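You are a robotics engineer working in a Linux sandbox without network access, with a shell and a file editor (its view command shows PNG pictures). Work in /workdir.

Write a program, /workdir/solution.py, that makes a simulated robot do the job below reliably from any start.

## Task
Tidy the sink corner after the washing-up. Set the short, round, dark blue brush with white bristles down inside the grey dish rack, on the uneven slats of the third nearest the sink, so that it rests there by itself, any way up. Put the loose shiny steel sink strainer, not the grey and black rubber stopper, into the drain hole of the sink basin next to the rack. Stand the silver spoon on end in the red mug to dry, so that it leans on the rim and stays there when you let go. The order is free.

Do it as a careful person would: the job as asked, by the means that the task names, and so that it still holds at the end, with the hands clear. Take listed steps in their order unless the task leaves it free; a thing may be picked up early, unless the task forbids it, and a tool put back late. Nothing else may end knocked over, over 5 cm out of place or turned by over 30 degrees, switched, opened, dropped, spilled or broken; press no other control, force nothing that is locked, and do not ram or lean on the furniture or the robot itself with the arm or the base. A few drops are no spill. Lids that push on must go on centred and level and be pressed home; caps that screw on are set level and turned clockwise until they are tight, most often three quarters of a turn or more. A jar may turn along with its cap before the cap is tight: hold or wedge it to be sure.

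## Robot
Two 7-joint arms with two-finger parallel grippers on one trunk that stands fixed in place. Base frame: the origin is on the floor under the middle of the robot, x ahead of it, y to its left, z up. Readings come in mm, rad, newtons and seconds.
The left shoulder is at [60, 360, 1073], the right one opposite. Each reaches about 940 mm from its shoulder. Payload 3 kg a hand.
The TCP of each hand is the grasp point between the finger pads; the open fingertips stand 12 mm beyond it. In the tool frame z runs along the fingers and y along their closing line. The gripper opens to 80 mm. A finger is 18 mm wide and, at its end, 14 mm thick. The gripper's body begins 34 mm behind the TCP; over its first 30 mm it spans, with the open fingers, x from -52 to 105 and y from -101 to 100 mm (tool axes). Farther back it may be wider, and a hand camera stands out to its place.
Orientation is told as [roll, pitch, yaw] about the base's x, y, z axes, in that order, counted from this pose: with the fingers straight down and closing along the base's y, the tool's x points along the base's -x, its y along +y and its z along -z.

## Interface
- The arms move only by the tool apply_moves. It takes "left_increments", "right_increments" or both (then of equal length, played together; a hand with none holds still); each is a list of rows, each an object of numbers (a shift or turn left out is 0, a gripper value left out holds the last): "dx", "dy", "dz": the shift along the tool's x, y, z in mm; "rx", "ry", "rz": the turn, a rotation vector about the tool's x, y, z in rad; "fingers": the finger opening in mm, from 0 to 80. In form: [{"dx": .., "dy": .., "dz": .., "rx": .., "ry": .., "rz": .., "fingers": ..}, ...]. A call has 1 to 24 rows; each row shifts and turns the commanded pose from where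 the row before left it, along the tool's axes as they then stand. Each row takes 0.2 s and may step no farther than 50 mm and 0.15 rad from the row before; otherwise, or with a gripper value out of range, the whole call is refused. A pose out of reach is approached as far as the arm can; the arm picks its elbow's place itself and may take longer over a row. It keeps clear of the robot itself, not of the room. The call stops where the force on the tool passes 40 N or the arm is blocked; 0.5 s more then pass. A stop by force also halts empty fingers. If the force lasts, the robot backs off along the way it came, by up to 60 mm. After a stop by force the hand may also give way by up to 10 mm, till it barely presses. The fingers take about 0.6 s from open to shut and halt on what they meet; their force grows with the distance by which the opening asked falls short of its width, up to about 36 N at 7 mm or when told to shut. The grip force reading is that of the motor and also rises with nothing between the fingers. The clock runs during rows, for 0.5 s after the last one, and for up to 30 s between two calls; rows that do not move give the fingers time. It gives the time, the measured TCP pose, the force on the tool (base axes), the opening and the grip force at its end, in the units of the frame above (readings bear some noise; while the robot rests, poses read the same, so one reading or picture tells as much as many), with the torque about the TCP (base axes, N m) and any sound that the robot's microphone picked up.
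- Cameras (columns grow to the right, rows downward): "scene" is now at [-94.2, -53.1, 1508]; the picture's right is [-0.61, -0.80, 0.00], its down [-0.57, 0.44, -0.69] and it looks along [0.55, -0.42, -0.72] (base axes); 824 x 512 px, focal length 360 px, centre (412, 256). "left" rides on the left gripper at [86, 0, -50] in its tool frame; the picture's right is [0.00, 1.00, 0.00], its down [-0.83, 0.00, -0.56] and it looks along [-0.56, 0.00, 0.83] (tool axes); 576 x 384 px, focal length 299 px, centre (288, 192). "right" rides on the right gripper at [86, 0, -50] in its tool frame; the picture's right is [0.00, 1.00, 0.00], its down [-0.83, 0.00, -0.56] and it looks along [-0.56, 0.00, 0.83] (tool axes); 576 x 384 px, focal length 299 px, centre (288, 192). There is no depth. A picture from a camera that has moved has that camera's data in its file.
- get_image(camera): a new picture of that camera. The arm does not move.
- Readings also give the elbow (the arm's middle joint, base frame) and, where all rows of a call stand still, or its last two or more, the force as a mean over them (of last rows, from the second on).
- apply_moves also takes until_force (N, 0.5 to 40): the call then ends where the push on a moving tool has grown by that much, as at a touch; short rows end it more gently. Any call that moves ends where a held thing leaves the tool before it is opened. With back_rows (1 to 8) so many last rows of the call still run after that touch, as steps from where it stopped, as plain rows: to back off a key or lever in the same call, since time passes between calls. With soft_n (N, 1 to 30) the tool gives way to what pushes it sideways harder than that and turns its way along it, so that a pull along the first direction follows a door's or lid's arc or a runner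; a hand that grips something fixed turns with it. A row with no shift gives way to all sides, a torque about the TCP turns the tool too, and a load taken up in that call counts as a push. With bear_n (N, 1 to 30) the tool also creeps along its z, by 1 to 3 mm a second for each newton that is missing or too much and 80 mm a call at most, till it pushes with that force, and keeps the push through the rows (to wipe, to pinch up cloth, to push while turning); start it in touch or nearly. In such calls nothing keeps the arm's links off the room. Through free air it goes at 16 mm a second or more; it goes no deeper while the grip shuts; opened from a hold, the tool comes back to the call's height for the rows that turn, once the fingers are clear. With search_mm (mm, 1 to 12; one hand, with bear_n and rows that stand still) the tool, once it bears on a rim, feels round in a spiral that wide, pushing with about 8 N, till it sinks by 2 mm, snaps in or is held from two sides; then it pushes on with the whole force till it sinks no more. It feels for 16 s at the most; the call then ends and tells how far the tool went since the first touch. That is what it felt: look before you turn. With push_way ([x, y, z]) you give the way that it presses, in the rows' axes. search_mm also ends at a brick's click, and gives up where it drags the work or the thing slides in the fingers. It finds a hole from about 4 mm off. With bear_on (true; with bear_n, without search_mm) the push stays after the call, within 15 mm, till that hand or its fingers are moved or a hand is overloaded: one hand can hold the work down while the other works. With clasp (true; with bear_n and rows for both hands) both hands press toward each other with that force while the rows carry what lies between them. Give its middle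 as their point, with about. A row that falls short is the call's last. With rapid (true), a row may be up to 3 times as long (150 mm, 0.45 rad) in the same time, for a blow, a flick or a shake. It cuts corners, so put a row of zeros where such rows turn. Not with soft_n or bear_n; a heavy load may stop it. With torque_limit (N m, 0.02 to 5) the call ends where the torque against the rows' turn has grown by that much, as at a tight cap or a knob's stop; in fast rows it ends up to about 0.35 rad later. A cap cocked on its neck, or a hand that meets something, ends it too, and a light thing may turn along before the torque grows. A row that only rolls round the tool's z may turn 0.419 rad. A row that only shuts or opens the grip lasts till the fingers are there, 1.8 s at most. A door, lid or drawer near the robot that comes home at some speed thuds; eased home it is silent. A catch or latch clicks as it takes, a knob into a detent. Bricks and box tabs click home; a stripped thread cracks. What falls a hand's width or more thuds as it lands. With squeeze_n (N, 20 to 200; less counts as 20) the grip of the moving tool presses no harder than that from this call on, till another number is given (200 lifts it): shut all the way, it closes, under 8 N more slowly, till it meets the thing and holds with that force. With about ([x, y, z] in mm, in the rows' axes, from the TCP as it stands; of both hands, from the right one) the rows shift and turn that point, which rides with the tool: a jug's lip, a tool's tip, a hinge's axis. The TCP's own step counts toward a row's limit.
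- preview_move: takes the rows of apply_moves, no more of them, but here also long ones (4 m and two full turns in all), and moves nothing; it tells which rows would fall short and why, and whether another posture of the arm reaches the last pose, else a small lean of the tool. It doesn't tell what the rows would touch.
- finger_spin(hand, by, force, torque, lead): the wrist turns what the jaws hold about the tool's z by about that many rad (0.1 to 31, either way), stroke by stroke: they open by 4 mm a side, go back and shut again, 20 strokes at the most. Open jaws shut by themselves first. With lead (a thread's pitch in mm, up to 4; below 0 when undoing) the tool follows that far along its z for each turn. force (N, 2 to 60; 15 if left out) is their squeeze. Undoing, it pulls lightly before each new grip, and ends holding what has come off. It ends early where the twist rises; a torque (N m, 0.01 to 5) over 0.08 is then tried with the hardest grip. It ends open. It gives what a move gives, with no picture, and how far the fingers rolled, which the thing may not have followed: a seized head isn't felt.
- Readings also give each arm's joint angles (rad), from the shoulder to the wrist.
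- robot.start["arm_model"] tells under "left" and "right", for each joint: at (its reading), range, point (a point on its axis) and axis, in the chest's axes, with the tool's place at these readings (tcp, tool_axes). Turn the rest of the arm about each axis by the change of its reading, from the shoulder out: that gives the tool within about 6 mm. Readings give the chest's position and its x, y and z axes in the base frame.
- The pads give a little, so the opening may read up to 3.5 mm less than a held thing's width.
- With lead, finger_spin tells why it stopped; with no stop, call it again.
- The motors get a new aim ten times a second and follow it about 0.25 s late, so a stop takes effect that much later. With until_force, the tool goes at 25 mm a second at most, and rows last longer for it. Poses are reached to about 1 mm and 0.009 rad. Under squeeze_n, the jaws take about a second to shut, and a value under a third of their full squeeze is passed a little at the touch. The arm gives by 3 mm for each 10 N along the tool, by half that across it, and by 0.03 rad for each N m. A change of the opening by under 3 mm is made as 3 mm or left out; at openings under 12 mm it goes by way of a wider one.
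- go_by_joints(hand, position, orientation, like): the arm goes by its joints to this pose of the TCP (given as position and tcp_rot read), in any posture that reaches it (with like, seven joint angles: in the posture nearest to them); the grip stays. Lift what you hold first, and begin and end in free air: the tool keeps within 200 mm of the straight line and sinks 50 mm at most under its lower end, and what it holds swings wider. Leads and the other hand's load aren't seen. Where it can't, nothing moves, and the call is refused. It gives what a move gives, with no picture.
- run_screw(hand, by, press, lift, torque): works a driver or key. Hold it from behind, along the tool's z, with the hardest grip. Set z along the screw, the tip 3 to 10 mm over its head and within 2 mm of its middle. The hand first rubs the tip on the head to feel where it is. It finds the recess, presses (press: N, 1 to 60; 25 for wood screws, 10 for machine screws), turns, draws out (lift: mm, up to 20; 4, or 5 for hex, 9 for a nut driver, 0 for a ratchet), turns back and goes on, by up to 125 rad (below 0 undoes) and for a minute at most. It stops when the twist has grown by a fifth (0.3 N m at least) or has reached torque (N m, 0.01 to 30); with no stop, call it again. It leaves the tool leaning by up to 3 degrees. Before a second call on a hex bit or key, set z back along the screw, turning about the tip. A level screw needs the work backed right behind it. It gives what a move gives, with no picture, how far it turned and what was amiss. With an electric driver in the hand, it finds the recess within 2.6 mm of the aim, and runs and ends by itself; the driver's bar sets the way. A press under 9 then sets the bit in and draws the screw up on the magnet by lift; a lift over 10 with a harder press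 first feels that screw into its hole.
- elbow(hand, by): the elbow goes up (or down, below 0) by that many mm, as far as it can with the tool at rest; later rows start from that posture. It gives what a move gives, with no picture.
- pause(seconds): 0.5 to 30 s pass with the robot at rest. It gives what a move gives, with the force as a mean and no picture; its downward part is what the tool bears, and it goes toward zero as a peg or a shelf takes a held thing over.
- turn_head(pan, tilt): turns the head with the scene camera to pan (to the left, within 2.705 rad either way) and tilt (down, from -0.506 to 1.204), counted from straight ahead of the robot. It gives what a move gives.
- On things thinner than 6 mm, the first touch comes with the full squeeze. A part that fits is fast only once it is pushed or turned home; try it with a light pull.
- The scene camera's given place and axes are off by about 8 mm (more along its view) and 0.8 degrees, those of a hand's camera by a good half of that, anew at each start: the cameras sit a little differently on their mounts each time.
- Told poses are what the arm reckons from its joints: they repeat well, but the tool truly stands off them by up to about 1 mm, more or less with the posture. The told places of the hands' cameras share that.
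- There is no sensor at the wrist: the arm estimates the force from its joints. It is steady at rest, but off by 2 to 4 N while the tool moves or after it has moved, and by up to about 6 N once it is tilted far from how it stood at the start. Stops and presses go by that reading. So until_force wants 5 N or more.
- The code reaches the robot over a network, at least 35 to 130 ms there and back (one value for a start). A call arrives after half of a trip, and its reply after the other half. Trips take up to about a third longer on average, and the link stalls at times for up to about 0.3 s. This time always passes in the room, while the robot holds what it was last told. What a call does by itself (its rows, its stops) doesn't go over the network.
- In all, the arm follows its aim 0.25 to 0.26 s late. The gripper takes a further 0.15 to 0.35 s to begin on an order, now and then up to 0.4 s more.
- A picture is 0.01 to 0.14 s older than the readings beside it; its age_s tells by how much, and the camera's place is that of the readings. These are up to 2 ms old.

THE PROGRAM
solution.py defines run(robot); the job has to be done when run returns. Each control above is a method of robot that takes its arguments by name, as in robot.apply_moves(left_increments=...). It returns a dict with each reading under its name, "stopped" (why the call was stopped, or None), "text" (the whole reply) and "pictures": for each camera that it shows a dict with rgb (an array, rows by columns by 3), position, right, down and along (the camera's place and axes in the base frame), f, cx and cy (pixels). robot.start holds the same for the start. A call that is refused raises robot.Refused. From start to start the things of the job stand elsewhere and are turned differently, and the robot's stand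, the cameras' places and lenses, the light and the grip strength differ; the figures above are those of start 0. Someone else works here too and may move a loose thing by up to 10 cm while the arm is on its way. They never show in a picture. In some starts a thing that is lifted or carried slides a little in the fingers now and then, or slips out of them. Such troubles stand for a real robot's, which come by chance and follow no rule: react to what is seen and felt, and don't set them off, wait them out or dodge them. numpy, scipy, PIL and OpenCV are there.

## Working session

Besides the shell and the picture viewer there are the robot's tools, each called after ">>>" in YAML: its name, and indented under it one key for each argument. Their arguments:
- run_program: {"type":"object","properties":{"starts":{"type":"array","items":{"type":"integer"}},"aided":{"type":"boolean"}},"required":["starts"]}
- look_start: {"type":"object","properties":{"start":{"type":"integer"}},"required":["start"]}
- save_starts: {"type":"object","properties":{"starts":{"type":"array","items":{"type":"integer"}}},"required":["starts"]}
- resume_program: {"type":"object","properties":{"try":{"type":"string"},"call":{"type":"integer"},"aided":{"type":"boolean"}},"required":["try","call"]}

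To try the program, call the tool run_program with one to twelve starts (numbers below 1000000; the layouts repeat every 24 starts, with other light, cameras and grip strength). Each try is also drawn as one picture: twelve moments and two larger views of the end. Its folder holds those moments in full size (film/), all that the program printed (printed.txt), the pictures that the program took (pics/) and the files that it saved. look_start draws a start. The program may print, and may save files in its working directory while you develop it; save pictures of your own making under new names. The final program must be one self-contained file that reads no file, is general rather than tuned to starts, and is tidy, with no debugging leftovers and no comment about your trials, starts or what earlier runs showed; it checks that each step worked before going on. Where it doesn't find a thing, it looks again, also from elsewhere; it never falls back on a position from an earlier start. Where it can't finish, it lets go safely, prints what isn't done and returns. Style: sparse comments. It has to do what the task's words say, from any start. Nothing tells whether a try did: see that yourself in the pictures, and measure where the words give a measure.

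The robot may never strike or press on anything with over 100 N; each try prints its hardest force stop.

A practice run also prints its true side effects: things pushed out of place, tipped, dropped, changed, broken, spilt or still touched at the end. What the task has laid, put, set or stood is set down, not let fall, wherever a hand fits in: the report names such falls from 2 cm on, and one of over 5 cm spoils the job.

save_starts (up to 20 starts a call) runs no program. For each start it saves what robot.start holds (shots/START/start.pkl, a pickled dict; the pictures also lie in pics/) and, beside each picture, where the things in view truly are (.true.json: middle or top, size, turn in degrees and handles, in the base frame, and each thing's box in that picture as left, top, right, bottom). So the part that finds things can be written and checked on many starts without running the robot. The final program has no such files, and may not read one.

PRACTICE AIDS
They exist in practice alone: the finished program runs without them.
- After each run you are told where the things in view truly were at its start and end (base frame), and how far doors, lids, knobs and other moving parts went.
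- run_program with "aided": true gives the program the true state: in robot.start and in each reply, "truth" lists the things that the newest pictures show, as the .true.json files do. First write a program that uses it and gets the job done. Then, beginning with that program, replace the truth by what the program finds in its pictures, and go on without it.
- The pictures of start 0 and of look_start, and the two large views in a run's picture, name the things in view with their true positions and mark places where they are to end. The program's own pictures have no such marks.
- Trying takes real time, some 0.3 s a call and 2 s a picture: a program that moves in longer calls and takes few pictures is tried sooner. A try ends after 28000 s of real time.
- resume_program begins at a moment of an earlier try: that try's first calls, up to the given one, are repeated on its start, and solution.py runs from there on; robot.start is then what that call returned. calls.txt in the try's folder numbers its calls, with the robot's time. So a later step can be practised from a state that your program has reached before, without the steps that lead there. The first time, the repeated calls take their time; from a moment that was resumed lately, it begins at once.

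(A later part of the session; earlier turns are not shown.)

View /tmp/b.png

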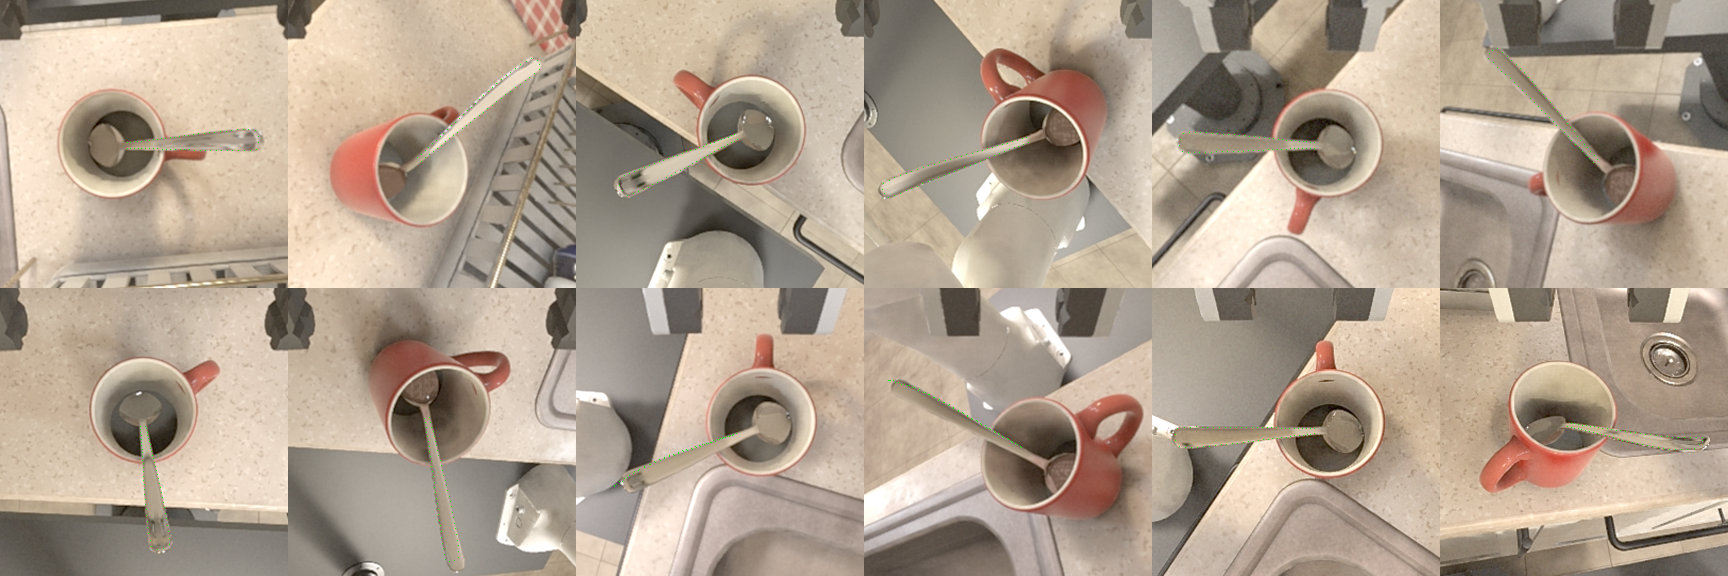

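```bash
cd /workdir && ls && wc -l src/* aid2.py && cat src/a_motion.py
```

```text
__pycache__
aid.py
aid2.py
cal.py
dev.py
e_all.py
e_pick.py
geo.py
kin.py
lg.py
lib.py
m1.py
m2.py
m3.py
mont.py
off.py
ov.py
pics
runs
s1.py
s2.py
sheet.py
shots
solution.py
src
start0
t1.py
t10.py
t11.py
t12.py
t13.py
t14.py
t15.py
t2.py
t3.py
t4.py
t5.py
t6.py
t7.py
t8.py
t9.py
tab.py
tomo.py
tomo2.py
tomo3.py
tomo4.py
vt.py
  439 src/a_motion.py
  318 src/b_vision.py
  120 src/c_job.py
   65 src/things.py
    9 src/things_aid.py
  151 aid2.py
 1102 total
"""Tidy the sink corner: brush into the rack, strainer into the drain, spoon into the mug."""
import functools
import itertools
from collections import namedtuple

import cv2
import numpy as np
from scipy.optimize import least_squares, minimize
from scipy.spatial.transform import Rotation

UP = np.array([0.0, 0.0, 1.0])
TOOL_DOWN = np.diag([-1.0, 1.0, -1.0])
CAMERA_AT = np.array([86.0, 0.0, -50.0])
CAMERA_ALONG = np.array([-0.56, 0.0, 0.83])

# Heights of the kitchen's surfaces in mm.
COUNTER_Z = 910.0
DECK_Z = 914.0
MAT_Z = 929.0
SLATS_Z = 941.0
BASIN_Z = 757.0
MUG_RIM_Z = 1005.0
MUG_FLOOR_Z = 917.0

rng = np.random.default_rng(1)


class Trouble(Exception):
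    """A step did not go as planned."""


# ---------------------------------------------------------------- geometry

def unit(v):
    v = np.asarray(v, float)
    return v / np.maximum(np.linalg.norm(v, axis=-1, keepdims=True), 1e-9)


def dot(a, b):
    return np.sum(a * b, axis=-1)


def flat(v):
    return np.asarray(v, float) * [1, 1, 0]


def angle(a, b):
    return np.degrees(np.arccos(np.clip(dot(unit(a), unit(b)), -1, 1)))


def heading(yaw, tilt=90.0):
    """Unit vector that leans from the vertical by tilt toward yaw (degrees)."""
    yaw, tilt = np.broadcast_arrays(np.radians(yaw), np.radians(tilt))
    return np.stack([np.sin(tilt) * np.cos(yaw), np.sin(tilt) * np.sin(yaw), np.cos(tilt)], -1)


def turn(axis, degrees):
    vector = unit(axis) * np.radians(degrees)[..., None]
    return Rotation.from_rotvec(vector).as_matrix()


def apply(matrix, v):
    return np.einsum("...ij,...j->...i", matrix, v)


def across(v, axis):
    """Unit vector along the part of v that is square to axis."""
    return unit(v - dot(v, axis)[..., None] * axis)


def tool_frame(along, closing):
    along = unit(along)
    closing = across(closing, along)
    return np.stack([np.cross(closing, along), closing, np.broadcast_to(along, closing.shape)], -1)


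def aim(a, b):
    """Smallest rotation that takes direction a to direction b."""
    return turn(np.cross(a, b) + [1e-9, 0, 0], angle(a, b))


def box_gap(points, low, high, rounding=0.0):
    low, high = np.array(low, np.float32), np.array(high, np.float32)
    d = [np.abs(c - (a + b) / 2) - ((b - a) / 2 - rounding) for c, a, b in zip(points, low, high)]
    outside = np.sqrt(sum(np.maximum(c, 0) ** 2 for c in d))
    return outside + np.minimum(np.maximum(np.maximum(d[0], d[1]), d[2]), 0) - rounding


def rod_gap(points, a, b, radius):
    a = np.array(a, np.float32)
    d = np.array(b, np.float32) - a
    rel = [c - o for c, o in zip(points, a)]
    t = np.clip(sum(c * k for c, k in zip(rel, d)) / max(float(d @ d), 1e-6), 0, 1)
    return np.sqrt(sum((c - t * k) ** 2 for c, k in zip(rel, d))) - radius


def drum_gap(points, middle, axis, radius, half_length):
    rel = [c - np.float32(o) for c, o in zip(points, middle)]
    along = np.abs(sum(c * np.float32(k) for c, k in zip(rel, axis)))
    side = np.sqrt(np.maximum(sum(c * c for c in rel) - along ** 2, 0)) - radius
    end = along - half_length
    return np.hypot(np.maximum(side, 0), np.maximum(end, 0)) + np.minimum(np.maximum(side, end), 0)


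class Room:
    """Obstacles; the fixed ones are measured from the middle of the drain."""

    def __init__(self, drain):
        self.drain = flat(drain)
        self.rack = self.drain + [105, 461, 0]
        self.spout = 135.0
        self.things = {}

    def tap(self, spout=None):
        out = heading(self.spout if spout is None else spout)
        foot = self.drain + [243, -189, 0]
        arc = [foot + out * 112 * (1 - np.cos(t)) + UP * (1224 + 112 * np.sin(t))
               for t in np.linspace(0, 2.95, 7)]
        line = [foot + UP * 925, foot + UP * 1060] + arc + [foot + out * 245 + UP * 1108]
        return list(zip(line, line[1:], [25] + [15] * 7 + [19]))

    def gap(self, points, ignore=()):
        """Distance from each point to the nearest obstacle."""
        world = np.moveaxis(points, -1, 0).astype(np.float32)
        p = [c - np.float32(o) for c, o in zip(world, self.drain)]
        hollow = -box_gap(p, (-194, -174, BASIN_Z), (182, 188, 2000), 50)
        above = p[2] - np.where(p[1] < 255, DECK_Z, COUNTER_Z).astype(np.float32)
        gaps = [np.where(hollow > 0, np.hypot(hollow, np.maximum(above, 0)), np.maximum(hollow, above)),
                343 - p[0],
                box_gap(p, (145, -520, 905), (310, 115, 922)),
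                box_gap(p, (175, -520, 905), (305, 102, MAT_Z)),
                box_gap(p, (188, 128, 860), (278, 218, 949), 30),
                box_gap(p, (120, -700, 900), (345, -220, 1020)),
                box_gap(p, (-300, -2000, 900), (345, -650, 1160))]
        r = [c - np.float32(o) for c, o in zip(world, self.rack)]
        inside = box_gap(r, (-150, -160, SLATS_Z), (146, 165, 2000))
        gaps += [np.maximum(box_gap(r, (-168, -195, 900), (170, 225, 1008)), -inside),
                 box_gap(r, (-58, -5, 900), (70, 170, 985)),
                 box_gap(r, (-135, -224, 998), (150, -190, 1016)),
                 box_gap(r, (160, -200, 900), (240, -40, 1048))]
        gaps += [rod_gap(world, *rod) for rod in self.tap()]
        gaps += [drum_gap(world, *drum) for name, drums in self.things.items() if name not in ignore
                 for drum in drums]
        return functools.reduce(np.minimum, gaps)

    def support(self, points):
        """Height of the surface that a thing rests on at each point."""
        x, y = np.moveaxis(points - self.drain, -1, 0)[:2]
        u, v = np.moveaxis(points - self.rack, -1, 0)[:2]
        return np.select([(x > 145) & (x < 310) & (y > -520) & (y < 115),
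                          (x > -200) & (x < 190) & (np.abs(y) < 190),
                          (np.abs(u) < 160) & (np.abs(v) < 180),
                          (x > -242) & (x < 290) & (y < 250)],
                         [MAT_Z, BASIN_Z, SLATS_Z, DECK_Z], COUNTER_Z)

    def over_top(self, points):
        """How far inside the counter's edges each point is."""
        p = points - self.drain
        return np.minimum(np.minimum(p[..., 0] + 294, 875 - p[..., 1]), p[..., 1] + 240)


# ---------------------------------------------------------------- arms

HAND_BALLS = np.array(
    [(0, y, -52, 19) for y in np.linspace(-82, 82, 9)]
    + [(0, y, -88, 22) for y in np.linspace(-76, 76, 6)]
    + [(x, y, -43, 10) for x in (-8, 8) for y in (-90, 90)]
    + [(88, 0, -66, 21), (55, 0, -84, 13), (-39, 0, -57, 20), (-39, 0, -72, 20),
       (0, -72, -124, 24), (0, 72, -124, 24), (0, 0, -126, 48), (0, 0, -165, 52),
       (0, 0, -207, 54), (0, 0, -252, 56)], float)
FINGER_BALLS = np.array([(-4, 7, 4, 7), (4, 7, 4, 7), (0, 8, -7, 9), (0, 17, -24, 10)], float)
FOREARM_BALLS = [(330, 0, 62), (280, 0, 62), (235, 0, 62), (195, 15, 60), (160, 35, 56),
                 (120, 58, 50), (80, 70, 52), (40, 78, 54), (0, 80, 56), (0, 0, 58)]


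class Arm:
    """Kinematics of one arm and a cover of balls round it, for many postures at once."""

    def __init__(self, start, side):
        model = start["arm_model"][side]
        chest, axes = np.array(start["chest position"]), np.array(start["chest axes"])
        self.side = side
        self.zero = np.array(model["at"])
        self.low, self.high = np.array(model["range"]).T
        self.low[[0, 2]], self.high[[0, 2]] = -2.1, 2.1
        self.points = np.array(model["point"]) @ axes + chest
        self.axes = unit(np.array(model["axis"]) @ axes)
        self.tcp = np.array(model["tcp"]) @ axes + chest
        self.rot = Rotation.from_matrix((np.array(model["tool_axes"]) @ axes).T).as_matrix()
        self.skew = np.cross(np.eye(3), self.axes[:, None])
        self.shoulder, _, upper, elbow, wrist = self.points[:5]
        back = self.axes[4] * np.sign(self.axes[4] @ (elbow - wrist))
        inward = self.axes[5] * (1 if side == "right" else -1)
        balls = [(2, self.shoulder + (upper - self.shoulder) * k, 66) for k in (0.55, 0.8)]
        balls += [(3, elbow + self.axes[3] * k, 66) for k in (-45, 45)]
        balls += [(4, wrist + back * a + inward * b, r) for a, b, r in FOREARM_BALLS]
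        balls += [(5, (wrist + self.tcp - 215 * self.rot[:, 2]) / 2, 58)]
        self.links, self.centres, self.radii = map(np.array, zip(*balls))
        self.load = np.zeros((0, 4))

    def frames(self, q):
        d = (q - self.zero)[:, :, None, None]
        turns = np.eye(3) + np.sin(d) * self.skew + (1 - np.cos(d)) * (self.skew @ self.skew)
        shifts = self.points - apply(turns, self.points)
        for i in range(1, 7):
            shifts[:, i] = shifts[:, i - 1] + apply(turns[:, i - 1], shifts[:, i])
            turns[:, i] = turns[:, i - 1] @ turns[:, i]
        return turns, shifts, apply(turns[:, 6], self.tcp) + shifts[:, 6], turns[:, 6] @ self.rot

    def tool(self, q):
        return [v[0] for v in self.frames(q[None])[2:]]

    def solve(self, p, rot, q, steps):
        """Least-motion inverse kinematics, as the robot's own follows a row."""
        for step in range(steps + 1):
            turns, shifts, at, now = self.frames(q)
            error = np.hstack([(p - at) / 1000, Rotation.from_matrix(rot @ now.swapaxes(1, 2)).as_rotvec()])
            if step == steps:
                return q, np.abs(error * [1, 1, 1, 0.2, 0.2, 0.2]).max(1) < 6e-4
            axes = apply(turns, self.axes)
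            levers = at[:, None] - apply(turns, self.points) - shifts
            jac = np.concatenate([np.cross(axes, levers) / 1000, axes], 2)
            dq = (jac @ np.linalg.solve(jac.swapaxes(1, 2) @ jac + 1e-4 * np.eye(6), error[..., None]))[..., 0]
            dq *= np.minimum(1, 0.5 / np.maximum(np.abs(dq).max(1, keepdims=True), 1e-9))
            q = np.clip(q + dq, self.low, self.high)

    def balls(self, q, width, loaded=True):
        """Centres and radii: the links, then the hand, the fingers and the load."""
        turns, shifts, at, rot = self.frames(q)
        finger = FINGER_BALLS + [0, width / 2, 0, 0]
        own = np.vstack([HAND_BALLS, finger, finger * [1, -1, 1, 1], self.load[:None if loaded else 0]])
        links = apply(turns[:, self.links], self.centres) + shifts[:, self.links]
        hand = at[:, None] + own[:, :3] @ rot.swapaxes(1, 2)
        return np.concatenate([links, hand], 1), np.r_[self.radii, own[:, 3]]

    def strain(self, q):
        """Cost of coming near the joints' stops or the stretched arm."""
        room = np.minimum(q - self.low, self.high - q)
        return (np.maximum(0.22 - room, 0) ** 2).sum(1) * 500 + np.maximum(0.85 - q[:, 3], 0) ** 2 * 150

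    def postures(self, p):
        """Random postures that point toward p."""
        n = len(p)
        q = rng.uniform([-0.5, -0.9, -1.5, 1.0, -1.2, 0.3, -3.2], [0.5, 1.1, 1.5, 2.7, 1.2, 2.0, 1.7], (n, 7))
        way = p - self.shoulder
        q[:, 0] += np.arctan2(way[:, 1], way[:, 0]) * np.sign(self.axes[0, 2]) - 0.7 * q[:, 2]
        return np.clip(q, self.low, self.high)


Plan = namedtuple("Plan", "arm x poses q cost gap")
N_LINKS = len(FOREARM_BALLS) + 5
FINGERS = slice(N_LINKS + len(HAND_BALLS), N_LINKS + len(HAND_BALLS) + 2 * len(FINGER_BALLS))


class Body:
    """Plans and makes the robot's moves."""

    def __init__(self, robot):
        self.robot = robot
        self.state = dict(robot.start)
        self.arms = {side: Arm(robot.start, side) for side in ("right", "left")}
        self.room = None

    def call(self, control, **arguments):
        try:
            reply = getattr(self.robot, control)(**arguments)
        except self.robot.Refused as refusal:
            raise Trouble(f"{control} was refused: {refusal}") from None
        self.state.update(reply)
        return reply

    def joints(self, arm):
        return np.array(self.state[f"{arm.side}_joint angles"])

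    def width(self, arm):
        return self.state[f"{arm.side}_gripper_width"]

    def pose(self, arm):
        rot = Rotation.from_euler("xyz", self.state[f"{arm.side}_tcp_rot"]).as_matrix() @ TOOL_DOWN
        return np.array(self.state[f"{arm.side}_position"]), rot

    def other(self, arm):
        return self.arms["left" if arm.side == "right" else "right"]

    def gaps(self, arm, q, width, ignore=(), loaded=True):
        """Free room round each of the arm's balls, and their centres."""
        centres, radii = arm.balls(q, width, loaded)
        gaps = self.room.gap(centres, ignore) - radii
        points = np.moveaxis(centres, -1, 0).astype(np.float32)
        own = rod_gap(points[:, :, 8:], arm.shoulder - 400 * UP, arm.shoulder + 30 * UP, 105)
        gaps[:, 8:] = np.minimum(gaps[:, 8:], own - radii[8:])
        gaps = np.minimum(gaps, rod_gap(points, (-130, 0, 700), (-130, 0, 1520), 110) - radii)
        other = self.other(arm)
        theirs, sizes = other.balls(self.joints(other)[None], 80)
        near = [0, 2, 3, 5, 8, 10, 12, 13, N_LINKS + 1, N_LINKS + 7, FINGERS.start - 3, FINGERS.start - 1]
        theirs = np.vstack([theirs[0, near], other.shoulder, other.shoulder - 150 * UP])
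        for centre, size in zip(theirs, np.r_[np.maximum(sizes[near], 60), 90, 90]):
            gaps = np.minimum(gaps, rod_gap(points, centre, centre, size + 30) - radii)
        return gaps, centres

    def choose(self, arm, bounds, build, width, ignore=(), margin=12.0, touch=0.0, effort=5, stay=0.6,
               sights=()):
        """Search build's parameters and the arm's posture for the best chain of poses.

        build(x) gives positions, rotations and a cost; the chain runs from the pose that
        matters out into free air. touch is how much nearer than the hand the fingers may come;
        sights are lines of sight that the arm should stay out of.
        """
        low, high = np.array(bounds, float).T
        here = self.joints(arm)
        x = rng.uniform(low, high, (700, len(low)))
        q, best = None, None
        for step in range(effort):
            p, rot, cost = build(x)
            if q is None:
                q = arm.postures(p[:, 0])
                q[::3] = here
            q, ok = arm.solve(p[:, 0], rot[:, 0], q, 8 if step else 18)
            keep = np.flatnonzero(ok & np.isfinite(cost))
            if not len(keep):
                return best
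            x, q, p, rot, cost = x[keep], q[keep], p[keep], rot[keep], cost[keep]
            outer, least = q, np.full(len(q), np.inf)
            for k in range(p.shape[1]):
                if k:
                    before = outer
                    outer, ok = arm.solve(p[:, k], rot[:, k], outer, 3)
                    cost = cost + 500 * ~ok + 60 * np.maximum(np.abs(outer - before).max(1) - 0.35, 0)
                last = k == p.shape[1] - 1
                gaps, centres = self.gaps(arm, outer, width, () if last else ignore, loaded=last)
                if not last:
                    gaps[:, FINGERS] += touch
                gap = gaps.min(1)
                least = np.minimum(least, gap)
                cost = cost + arm.strain(outer) / p.shape[1]
            cost = cost + 20 * np.maximum(1 - least / margin, 0) ** 2 + 0.3 * np.maximum(25 - gap, 0)
            for sight in sights:
                cost = cost + 0.1 * np.maximum(-rod_gap(np.moveaxis(centres, -1, 0), *sight, 110).min(1), 0)
            cost = cost + stay * np.linalg.norm((outer - here) * [1, 1, 1, 1, 1, 1, 0.5], axis=1)
            order = np.argsort(cost)[:24]
            i = order[0]
            if least[i] > 0 and cost[i] < 300 and (best is None or cost[i] < best.cost):
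                best = Plan(arm, x[i], list(zip(p[i], rot[i])), outer[i], cost[i], least[i])
            parents = order[(rng.random(220) ** 2 * len(order)).astype(int)]
            spread = 0.72 ** step * rng.random((220, 1))
            x = np.clip(x[parents] + rng.normal(size=(220, len(low))) * (high - low) * 0.2 * spread, low, high)
            q = np.clip(q[parents] + rng.normal(size=(220, 7)) * 0.5 * spread, arm.low, arm.high)
        return best

    def route(self, arm, goal, width):
        """Joint-space path with two corners that keeps clear and keeps a load low over the counter."""
        start = self.joints(arm)
        t = np.linspace(0, 1, 14)[1:, None]

        def rate(corners):
            n = len(corners)
            ends = np.concatenate([np.tile(start, (n, 1, 1)), corners, np.tile(goal, (n, 1, 1))], 1)
            legs = np.diff(ends, axis=1)
            q = (ends[:, :-1, None] + legs[:, :, None] * t).reshape(-1, 7)
            gaps, centres = self.gaps(arm, q, width)
            gap = gaps.min(1).reshape(n, -1)
            centres = centres.reshape(n, gap.shape[1], -1, 3)
            hops = np.linalg.norm(np.diff(centres[:, :, N_LINKS:FINGERS.start:4], axis=1), axis=-1).max(-1)
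            hops = np.pad(hops, ((0, 0), (1, 0)), "edge")
            cost = 3 * np.abs(legs).max(2).sum(1) + hops.sum(1) / 150
            cost += (np.maximum(35 + hops / 4 - gap, 0) ** 2 * (hops + 3)).sum(1) / 2500
            if len(arm.load):
                load = centres[:, :, FINGERS.stop:].mean(2)
                risk = np.maximum(110 - self.room.over_top(load), 0) + np.maximum(load[..., 2] - 1080, 0)
                cost += (risk * hops).sum(1) / 2500
            least = (gap - hops / 8).min(1)
            return cost + 6 * np.maximum(4 - least, 0), least

        straight = start + (goal - start) * np.array([[1 / 3], [2 / 3]])
        cost, least = rate(straight[None])
        if least[0] > 25 and not len(arm.load):
            return [goal]
        low, high = arm.low + 0.15, arm.high - 0.15
        for wide in (0.35, 0.6, 0.9):
            pool = np.clip(straight + rng.normal(size=(90, 2, 7)) * wide * rng.random((90, 1, 1)), low, high)
            pool[0] = straight
            for step in range(9):
                cost, least = rate(pool)
                order = np.argsort(cost)[:6]
                corners, free = pool[order[0]], least[order[0]]
                noise = rng.normal(size=(40, 2, 7)) * wide * 0.8 ** step * rng.random((40, 1, 1))
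                pool = np.clip(pool[order[rng.integers(0, 6, 40)]] + noise, low, high)
                pool[0] = corners
            if free > 0:
                return [*corners, goal]
        raise Trouble(f"no clear way for the {arm.side} arm")

    def travel(self, arm, goal):
        """Go to a posture through free air."""
        for corner in self.route(arm, goal, self.width(arm)):
            start = self.joints(arm)
            hops = int(np.abs((corner - start) * [1, 1, 1, 1, 0.7, 0.7, 0.4]).max() / 0.6) + 1
            for k in range(1, hops + 1):
                q = start + (corner - start) * k / hops
                p, rot = arm.tool(q)
                rpy = Rotation.from_matrix(rot @ TOOL_DOWN).as_euler("xyz")
                reply = self.call("go_by_joints", hand=arm.side, position=p.tolist(),
                                  orientation=rpy.tolist(), like=q.tolist())
                if reply["stopped"]:
                    raise Trouble(reply["stopped"])

    def move(self, arm, poses, step=30.0, touch=None):
        """Straight moves through the poses; with touch, tells whether that force ended them."""
        p, rot = self.pose(arm)
        rows = []
        for goal, goal_rot in poses:
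            spin = Rotation.from_matrix(rot.T @ goal_rot).as_rotvec()
            n = int(max(np.linalg.norm(goal - p) / step, np.linalg.norm(spin) / min(step / 250, 0.14))) + 1
            for _ in range(n):
                rows.append(dict(zip(("dx", "dy", "dz", "rx", "ry", "rz"),
                                     (np.r_[rot.T @ (goal - p), spin] / n).tolist())))
                rot = rot @ Rotation.from_rotvec(spin / n).as_matrix()
            p = goal
        options = {"until_force": touch} if touch else {}
        for first in range(0, len(rows), 24):
            reply = self.call("apply_moves", **{f"{arm.side}_increments": rows[first:first + 24]}, **options)
            if reply["stopped"]:
                if touch:
                    return True
                raise Trouble(reply["stopped"])
        return False

    def shift(self, arm, by, **options):
        p, rot = self.pose(arm)
        return self.move(arm, [(p + by, rot)], **options)

    def grip(self, arm, width, **options):
        rows = [{"fingers": float(np.clip(width, 0, 80))}, {}, {}]
        self.call("apply_moves", **{f"{arm.side}_increments": rows}, **options)
        return self.width(arm)

    def approach(self, plan):
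        """Go to the free end of a plan's chain."""
        self.travel(plan.arm, plan.q)
```

```bash
cd /workdir && cat src/b_vision.py && cat src/things.py
```

```text
# ---------------------------------------------------------------- pictures

Pose = namedtuple("Pose", "at rot")
Fit = namedtuple("Fit", "at rot score")


def blur(image, sigma):
    return cv2.GaussianBlur(image, (0, 0), sigma)


def sample(image, uv):
    uv = (uv - 0.5).astype(np.float32)
    return cv2.remap(image, uv, None, cv2.INTER_LINEAR, borderValue=0)


class Picture:
    """A picture with its camera, and the edges and tints that models are matched to."""

    def __init__(self, data, mount=np.zeros(6), fingers=()):
        self.data, self.fingers = data, fingers
        self.told = Rotation.from_matrix(np.array([data["right"], data["down"], data["along"]]).T).as_matrix()
        self.centre = np.array([data["cx"], data["cy"]], np.float32)
        self.f = float(data["f"])
        self.fields = {}
        self.mount(mount)

    def mount(self, offset):
        """Correct the camera's place by a shift (mm) and a turn (mrad) in its own axes."""
        self.eye = self.data["position"] + self.told @ offset[:3]
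        self.axes = self.told @ Rotation.from_rotvec(offset[3:6] / 1000).as_matrix()

    def project(self, points):
        local = (points - self.eye) @ self.axes
        return self.centre + self.f * local[..., :2] / np.maximum(local[..., 2:], 1)

    def shows(self, points, border=8):
        return (np.abs(self.project(points) - self.centre) < self.centre - border).all(-1)

    def on_level(self, uv, z):
        rays = np.c_[(uv - self.centre) / self.f, np.ones(len(uv))] @ self.axes.T
        return self.eye + rays * (z - self.eye[2]) / rays[:, 2:]

    def free(self):
        """1 where the robot's own fingers are not in the way."""
        mask = np.ones(np.shape(self.data["rgb"])[:2], np.float32)
        for corners in self.fingers:
            cv2.fillConvexPoly(mask, cv2.convexHull(np.int32(self.project(corners))), 0)
        return mask[..., None]

    def logs(self):
        rgb = np.asarray(self.data["rgb"], np.float32)
        return np.log(blur(rgb, 0.7) + 0.12 * rgb.mean())

    def edges(self):
        """Each pixel's edge as the cosine and sine of twice its direction, times its clearness."""
        gx, gy = (cv2.Scharr(self.logs, -1, *order) / 32 for order in ((1, 0), (0, 1)))
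        double = np.dstack([(gx * gx - gy * gy).mean(2), (2 * gx * gy).mean(2)])
        power = np.linalg.norm(double, axis=2)
        size = np.sqrt(power)
        clear = size / (cv2.dilate(size, np.ones((3, 3))) + max(1.5 * np.median(size), 0.012))
        return double * (clear ** 2 / (power + 1e-9))[..., None] * self.free

    def tints(self):
        """How blue, how red and how light each pixel is."""
        r, g, b = np.moveaxis(self.logs, 2, 0)
        light = self.logs.mean(2)
        blue = b - np.maximum(r, g)
        red = r - np.maximum(g, b)
        return np.dstack([np.clip((blue - np.median(blue) - 0.2) / 0.2, 0, 1),
                          np.clip((red - 0.45) / 0.35, 0, 1),
                          np.tanh((light - cv2.blur(light, (81, 81))) / 0.5)]) * self.free

    def field(self, reach):
        """Edges and tints, spread so that they are felt from about reach pixels away."""
        level = int(np.clip(np.round(2 * np.log2(reach / 0.6)), 0, 9))
        if level not in self.fields:
            sigma = 0.6 * 2 ** (level / 2)
            edges = blur(self.edges, sigma) - 0.9 * blur(self.edges, 2 * sigma + 3)
            edges *= np.float32(np.hypot(1.2, sigma) * 1.7)
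            size = np.linalg.norm(edges, axis=2, keepdims=True) + 1e-6
            self.fields[level] = edges * np.tanh(size) / size, blur(self.tints, sigma / 2)
        return self.fields[level]


def finger_corners(p, rot, width):
    """Corners of the convex pieces that cover the two fingers."""
    tip, bend, root = (10, 0.5, 16.5, 12.5), (11, 0.5, 21, -13), (15, 12, 42, -42)
    return [p + np.array([(sx * x, side * (width / 2 + y - 1), z) for x, *ys, z in piece for sx in (1, -1) for y in ys]) @ rot.T
            for piece in ((tip, bend), (bend, root)) for side in (1, -1)]


def mount_offset(pictures, middle):
    """A hand camera's offset on its mount, from the speckles of the counter seen from several sides."""
    scale, half, patch, slack = 0.8, 190, 20, 26
    steps = np.arange(-half, half, scale)
    grid = np.dstack([*np.meshgrid(middle[0] + steps, middle[1] + steps, indexing="ij"),
                      np.full((len(steps),) * 2, COUNTER_Z)])
    maps = []
    for picture in pictures:
        grey = sample(picture.logs.mean(2), picture.project(grid))
        maps.append((np.clip(blur(grey, 1) - blur(grey, 5), -0.08, 0.08), picture.shows(grid, 30)))
    pairs = []
    spots = list(itertools.product(range(patch + slack, len(steps) - patch - slack, 22), repeat=2))
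    for a, b in itertools.combinations(range(len(pictures)), 2):
        found = []
        for i, j in spots:
            if not (maps[a][1][i, j] and maps[b][1][i, j]):
                continue
            window, piece = (maps[k][0][i - n:i + n + 1, j - n:j + n + 1] for k, n in ((b, patch + slack), (a, patch)))
            match = cv2.matchTemplate(window, piece, cv2.TM_CCOEFF_NORMED)
            u, v = np.unravel_index(match.argmax(), match.shape)
            rivals = match.copy()
            rivals[max(u - 4, 0):u + 5, max(v - 4, 0):v + 5] = 0
            if match[u, v] > max(0.5, rivals.max() / 0.7) and 0 < min(u, v) and max(u, v) < 2 * slack:
                fine = [(lo - hi) / (2 * (lo - 2 * mid + hi))
                        for lo, mid, hi in (match[u - 1:u + 2, v], match[u, v - 1:v + 2])]
                shift = np.array([u - slack + fine[0], v - slack + fine[1], 0]) * scale
                found.append((pictures[a].project(grid[i, j]), pictures[b].project(grid[i, j] + shift)))
        if len(found) > 3:
            pairs.append((pictures[a], pictures[b], np.array(found)))
    if len(pairs) < 3:
        return None

    play = np.array([[4.5, 4.5, 8, 8, 8, 8]] + [[0.5, 0.5, 0.5, 1.5, 1.5, 1.5]] * len(pictures))

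    def misses(x, soft):
        offsets = x.reshape(-1, 6) * play
        for picture, own in zip(pictures, offsets[1:]):
            picture.mount(offsets[0] + own)
        apart = np.concatenate([b.project(a.on_level(uv[:, 0], COUNTER_Z)) - uv[:, 1] for a, b, uv in pairs]).ravel()
        return np.r_[x, np.sign(apart) * np.sqrt(np.log1p((apart / soft) ** 2))]

    rough = least_squares(misses, np.zeros(play.size), args=(3,))
    fine = least_squares(misses, rough.x, args=(0.4,))
    doubt = np.sqrt(np.diag(np.linalg.inv(fine.jac.T @ fine.jac)))[:3] * play[0, :3]
    DEBUG.append((len(fine.fun) // 2, *doubt, np.median(np.abs(fine.fun))))
    return fine.x[:6] * play[0] if doubt.max() < 1.6 and np.median(np.abs(fine.fun)) < 0.5 else None


# ---------------------------------------------------------------- shapes

BLUE, RED, LIGHT = np.eye(3)
Look = namedtuple("Look", "points tangents weights spots tints")


def trace(points, step, weight=1.0):
    """Points along a line of corners, with their directions and weights."""
    points = np.array(points, float)
    run = np.r_[0, np.cumsum(np.linalg.norm(np.diff(points, axis=0), axis=1))]
    n = max(round(run[-1] / step), 1)
    at = (np.arange(n) + 0.5) * run[-1] / n
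    ahead, middle, behind = (np.stack([np.interp(at + d, run, c) for c in points.T], 1) for d in (1, 0, -1))
    return middle, unit(ahead - behind), np.full(n, weight)


def ring(radius, z):
    return heading(np.linspace(0, 360, 73)) * radius + UP * z


def frame(x0, x1, y0, y1, z, rounding):
    corners = [(x1 - rounding, y1 - rounding), (x0 + rounding, y1 - rounding),
               (x0 + rounding, y0 + rounding), (x1 - rounding, y0 + rounding)]
    line = np.vstack([[x, y, z] + rounding * heading(90 * k + np.linspace(0, 90, 7))
                      for k, (x, y) in enumerate(corners)])
    return np.vstack([line, line[0]])


class Outline:
    """A shape whose edges are the same from every side."""

    def __init__(self, traces, spots=(), tints=()):
        points, tangents, weights = map(np.concatenate, zip(*traces))
        self.look = Look(points, tangents, weights / weights.sum(),
                         np.reshape(spots, (-1, 3)), np.reshape(tints, (-1, 3)) / max(len(spots), 1))

    def seen(self, eye, at, rot, alike):
        yield np.arange(len(at)), rot, self.look


class Turned:
    """A shape turned about z; its profile lists radius, height, crease and the tint up to the next point."""

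    def __init__(self, profile, step, colour):
        self.rh = np.array([p[:2] for p in profile], float)
        self.creases = [p[2] for p in profile]
        self.tints = [p[3] if len(p) > 3 else None for p in profile]
        self.step, self.colour = step, colour
        self.solid = np.zeros((800, 320), np.uint8)
        cv2.fillPoly(self.solid, [np.int32(self.rh * 4 + [0, 400])], 1)

    def visible(self, points, normals, eye):
        path = (points + 0.6 * normals)[:, None] + unit(eye - points)[:, None] * np.geomspace(1, 130, 70)[:, None]
        cells = np.stack([np.hypot(path[..., 0], path[..., 1]), path[..., 2]], -1) * 4 + [0, 400]
        return ~sample(self.solid, cells).any(1)

    @functools.cache
    def look(self, polar, distance):
        """The creases, outlines and tinted spots that show from an eye in the x-z plane."""
        eye = heading(0, polar) * distance
        runs = np.diff(self.rh, axis=0)
        outward = unit(runs[:, ::-1] * [1, -1])
        edges, spots = [], []
        for k, (r, h) in enumerate(self.rh[1:-1], 1):
            points, tangents, _ = trace(ring(r, h), self.step)
            before, after = (unit(flat(points)) * nr + UP * nh for nr, nh in outward[k - 1:k + 1])
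            outline = dot(before, eye - points) * dot(after, eye - points) < 0
            edges.append((points, tangents, np.maximum(self.creases[k], outline), unit(before + after)))
        for k, (nr, nh) in enumerate(outward):
            (r0, h0), (r1, h1) = self.rh[k:k + 2]
            graze = (nr * r0 + nh * (h0 - eye[2])) / (nr * eye[0] + 1e-9)
            for side in (1, -1) if abs(graze) < 1 and nr > 0 else ():
                out = np.array([graze, side * np.sqrt(1 - graze ** 2), 0])
                length = np.linalg.norm(runs[k])
                points, tangents, weights = trace([out * r0 + UP * h0, out * r1 + UP * h1], self.step)
                edges.append((points, tangents, weights * length / len(points) / self.step,
                              np.tile(out * nr + UP * nh, (len(points), 1))))
            if self.tints[k] is not None:
                for r, h in trace(self.rh[k:k + 2], 2 * self.step)[0]:
                    points = trace(ring(r, h), 2 * self.step)[0]
                    normals = unit(flat(points)) * nr + UP * nh
                    facing = dot(normals, unit(eye - points))
                    shown = (facing > 0.15) & self.visible(points, normals, eye)
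                    spots.append((points[shown], np.outer(facing[shown], self.tints[k]) * min(np.linalg.norm(runs[k]), 9)))
        points, tangents, weights, normals = map(np.concatenate, zip(*edges))
        weights = weights * np.linalg.norm(np.cross(tangents, unit(eye - points)), axis=1)
        shown = self.visible(points, normals, eye) & (weights > 0)
        places, tints = map(np.concatenate, zip(*spots))
        return Look(points[shown], tangents[shown], weights[shown] / weights[shown].sum(),
                    places, tints * self.colour / (np.abs(tints).sum() + 20))

    def seen(self, eye, at, rot, alike):
        axis, toward = rot[:, :, 2], eye - at
        near = across(toward + 1e-3, axis)
        facing = np.stack([near, np.cross(axis, near), axis], -1)
        coarse = 3 if alike else 10
        keys = np.round(angle(toward, axis) / coarse) * coarse * 100 + np.round(4 * np.log(np.linalg.norm(toward, axis=1)))
        for key in keys[:1] if alike else np.unique(keys):
            group = np.arange(len(at)) if alike else np.flatnonzero(keys == key)
            yield group, facing[group], self.look(key // 100, np.exp(key % 100 / 4))


def match(shape, pictures, at, rot, reach, thin=1, alike=False):
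    """How well each pose of a shape agrees with the pictures, to within reach mm."""
    score, in_view = np.zeros((2, len(at)))
    for picture in pictures:
        shown = np.flatnonzero(picture.shows(at, -100))
        if not len(shown):
            continue
        depth = np.median((at[shown] - picture.eye) @ picture.axes[:, 2])
        edges, tints = picture.field(reach * picture.f / max(depth, 50))
        for part in np.array_split(shown, len(shown) // 20000 + 1):
            for group, facing, look in shape.seen(picture.eye, at[part], rot[part], alike):
                group = part[group]
                turned = (picture.axes.T @ facing).astype(np.float32).swapaxes(0, 1)
                origin = ((at[group] - picture.eye) @ picture.axes).astype(np.float32).T[:, :, None]

                def pixels(points):
                    x, y, z = turned @ points.T.astype(np.float32) + origin
                    z = np.maximum(z, 1)
                    return x / z, y / z, np.stack([x / z, y / z], -1) * picture.f + picture.centre

                x, y, uv = pixels(look.points[::thin])
                tx, ty, tz = turned @ look.tangents[::thin].T.astype(np.float32)
                du, dv = tx - x * tz, ty - y * tz
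                edge = sample(edges, uv)
                agree = (edge[..., 0] * (dv * dv - du * du) - edge[..., 1] * 2 * du * dv) / (du * du + dv * dv + 1e-6)
                total = agree @ look.weights[::thin]
                if len(look.spots):
                    tint = sample(tints, pixels(look.spots[::thin])[2])
                    total += np.einsum("nmk,mk->n", tint, look.tints[::thin])
                score[group] += total * thin
                in_view[group] += sample(picture.free, uv) @ look.weights[::thin] * thin
    return score / np.maximum(in_view, 0.35 if len(pictures) == 1 else 1.4)


def refine(shape, pictures, pose, spread, axes=np.eye(3), reaches=(4, 2, 1, 0.5)):
    """Climb from a pose to the best fit; spread gives the play along and about axes in mm and degrees."""
    def place(x):
        x = x * spread
        spin = Rotation.from_rotvec(x[:, 3:] @ axes.T, degrees=True).as_matrix()
        return pose.at + x[:, :3] @ axes.T, spin @ pose.rot

    mean, root = np.zeros(6), np.eye(6)
    for reach in np.repeat(reaches, 4):
        x = mean + rng.normal(size=(110, 6)) @ root.T
        x[0] = mean
        score = match(shape, pictures, *place(x), reach, alike=True) - 0.002 * (x ** 2).sum(1)
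        best = x[np.argsort(-score)[:12]]
        root = np.linalg.cholesky(0.4 * root @ root.T + 0.05 * (best - mean).T @ (best - mean))
        mean = best.mean(0)
    at, rot = place(mean[None])
    return Fit(at[0], rot[0], match(shape, pictures, at, rot, reaches[-1], alike=True)[0])


def shortlist(shape, pictures, at, rot, count, reach=4):
    """The best of many poses, no two alike."""
    keep = np.argsort(-match(shape, pictures, at, rot, reach * 1.3, thin=5))[:max(len(at) // 25, 1500)]
    at, rot = at[keep], rot[keep]
    score = match(shape, pictures, at, rot, reach)
    found = []
    while len(found) < count and np.isfinite(score.max()):
        i = score.argmax()
        found.append(Pose(at[i], rot[i]))
        apart = np.linalg.norm(at - at[i], axis=1) / reach
        score[apart < 10] *= 0.85
        score[(apart < 3) & (np.abs(rot - rot[i]).max((1, 2)) < 0.5)] = -np.inf
    return found


def spread_out(middle, half, step):
    xs, ys = (np.arange(-h, h + 1, step) for h in np.broadcast_to(half, 2))
    return flat(middle) + np.array([(x, y, 0) for x in xs for y in ys], float)
BRUSH_SHAPE = Turned([(0, -55, 0, BLUE), (10, -53.5, 0, BLUE), (16.5, -50, 0, BLUE), (19, -44.5, 0), (19, -41.5, 0.5, BLUE),
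                      (27, -41, 0, BLUE), (29.3, -38, 0, BLUE), (29.3, -32, 0.7, -LIGHT), (24, -17, 0, -LIGHT),
                      (22.5, -10, 0, -LIGHT), (23, -4, 0.7, LIGHT), (27, -2.5, 0, LIGHT), (29.5, 3, 0, LIGHT),
                      (29.5, 10, 0, LIGHT), (27, 15, 0.7), (22, 16.5, 0), (0, 17, 0)], 3.5, 0.6)
STRAINER_SHAPE = Turned([(0, -28.5, 0), (3, -28.5, 0), (3, -7, 0, -LIGHT), (14, -6.3, 0, -LIGHT), (21, -3.5, 0, -LIGHT),
                         (24, -1, 0.8), (23, 0.5, 0), (33, 3.5, 0), (36.8, 6.5, 0), (37.6, 10, 0), (38, 19.5, 0), (39.2, 20.7, 1),
                         (37, 21.2, 0.6), (36.4, 8.8, 0.8), (24, 2, 0), (2.5, 1, 0), (2.5, 19.3, 0), (6.5, 20.5, 0), (7.9, 23.5, 2.5), (6, 26.5, 0),
                         (0, 28, 0)], 3.5, 0.1)
MUG_SHAPE = Turned([(0, -47, 0), (33, -47, 0.5, RED), (37.5, -41, 0, RED), (39, -20, 0, RED), (39.3, 46, 0), (39, 47.5, 1),
                    (36, 47.5, 0.6, -RED), (33.5, -40, 0.4), (0, -40, 0)], 5, 0.7)
STOPPER_SHAPE = Turned([(0, -19, 0), (38, -19, 0), (38, -9, 0), (42, -7.5, 0.5), (42, -3, 1, LIGHT), (33, 6, 1, -LIGHT),
                        (29, 12, 0, -LIGHT), (22, 15, 0.5), (20, 17.5, 0.3, -LIGHT), (13, 16, 1), (13, 7, 0), (0, 7, 0)], 4, 0.5)
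SPOON_SIDE = [(-95, 0, -6.5), (-92, 5.3, -7), (-80, 6, -7.5), (-70, 5.7, -7.3), (-50, 5.1, -4.5), (-25, 3.8, 0.2), (0, 2.6, 4.9),
              (15, 2.2, 7.6), (26, 2.7, 7.2), (33, 4.1, 6), (38, 10.6, 5.2), (46, 16.4, 4.2), (56, 19.4, 4), (65, 19.5, 4),
              (76, 17.5, 4.3), (86, 12.5, 5.2), (92, 6.8, 5.6), (94, 0, 5.5)]
SPOON_SHAPE = Outline([trace(np.array(SPOON_SIDE) * [1, side, 1], 4) for side in (1, -1)])
DRAIN_SHAPE = Outline([trace(ring(r, z), 5) for r, z in ((63.5, 759.5), (57.5, 759.5), (43, 755.5), (24, 728.5), (4, 727.5))])
KITCHEN_SHAPE = Outline(
    [trace([(343, -600, 105), (343, 885, 105), (343, 885, 0), (-294, 875, 0), (-294, -600, 0)], 20, 0.7),
     trace([(343, 700, 0), (343, 885, 0)], 20),
     trace(frame(-242, 290, -620, 250, 2, 30)[7:21], 20), trace(frame(-200, 190, -180, 195, 0, 60), 20),
     trace(ring(60, -152), 12), trace(ring(43, -155), 12)],
    [(343, y, 75) for y in range(-180, 860, 60)] + [(243, -189, z) for z in range(60, 300, 20)],
    [-0.3 * LIGHT] * 30)
RACK_SHAPE = Outline(
    [trace([(x, -160, z), (x, 175, z)], 12, 2) for x, z in ((-165, 998), (-153, 936.5), (168, 998))]
    + [trace([(-150, y, 988.5), (150, y, 988.5)], 12, 2) for y in (-187, 203)]
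    + [trace([(-120, y + d, 940.5), (120, y + d, 940.5)], 24) for y in range(-158, -10, 28) for d in (0, 8)])


class Thing:
    """A loose thing: its looks, its bulk, and the heights and turns in which it can rest."""

    def __init__(self, name, shape, drums, rests, yaw_step, play, sure, balls=(), opening=0, widths=()):
        self.name, self.shape, self.drums, self.play, self.sure = name, shape, drums, np.array(play), sure
        self.balls, self.opening, self.widths = np.array(balls, float), opening, widths
        self.rests = [(height, turn(UP, yaw) @ rot) for height, rot in rests
                      for yaw in np.arange(0, 360, 360 if isinstance(shape, Turned) and abs(rot[2, 2]) > 0.99 else yaw_step)]

    def solids(self, pose):
        return [(pose.at + pose.rot @ middle, pose.rot @ axis, *size) for middle, axis, *size in self.drums]

    def resting(self, places):
        heights, rots = map(np.array, zip(*self.rests))
        return (places[:, None] + UP * heights[:, None]).reshape(-1, 3), np.tile(rots, (len(places), 1, 1))


def tipped(degrees):
    return turn([0, 1, 0], degrees)


BRUSH = Thing("brush", BRUSH_SHAPE, [((0, 0, -5), UP, 31, 50)],
              [(29, tipped(90)), (55, tipped(0)), (48, tipped(180))], 20, (5, 5, 5, 10, 10, 10), 0.5,
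              [(0, 0, z, 32) for z in (-28, 0, 22)], 74, (40, 64))
STRAINER = Thing("strainer", STRAINER_SHAPE, [((0, 0, 8), UP, 40, 15), ((0, 0, 0), UP, 8, 28)],
                 [(22, tipped(44)), (27, tipped(162))], 24, (5, 5, 5, 10, 10, 10), 0.33,
                 [(0, 0, 8, 41), (0, 0, -22, 8)], 28, (10, 19))
SPOON = Thing("spoon", SPOON_SHAPE, [((0, 0, 0), (1, 0, 0), 10, 95), ((64, 0, 0), UP, 30, 8)],
              [(9, tipped(0)), (8, tipped(184))], 6, (5, 5, 0.7, 1.5, 1.5, 4), 0.3,
              [(x, 0, 0, r) for x, r in ((-88, 10), (-60, 8), (0, 10), (30, 12), (55, 21), (75, 21))], 24, (0.6, 14))
MUG = Thing("mug", MUG_SHAPE, [((0, 0, 0), UP, 40, 48), ((56, 0, 5), (0, 1, 0), 30, 8)],
            [(47.5, tipped(0))], 0, (5, 5, 1, 0, 0, 0), 0.45)
STOPPER = Thing("stopper", STOPPER_SHAPE, [((0, 0, 0), UP, 45, 19)], [(16, tipped(0))], 0, (5, 5, 3, 3, 3, 0), 0.4)
HANDLE_SHAPE = Outline([trace([(42, y, 33), (60, y, 36), (73, y, 22)], 5) for y in (-7, 7)],
                       [(48, 0, 31), (60, 0, 31), (70, 0, 20), (70, 0, 5), (62, 0, -10), (48, 0, -22)], [RED] * 6)
```

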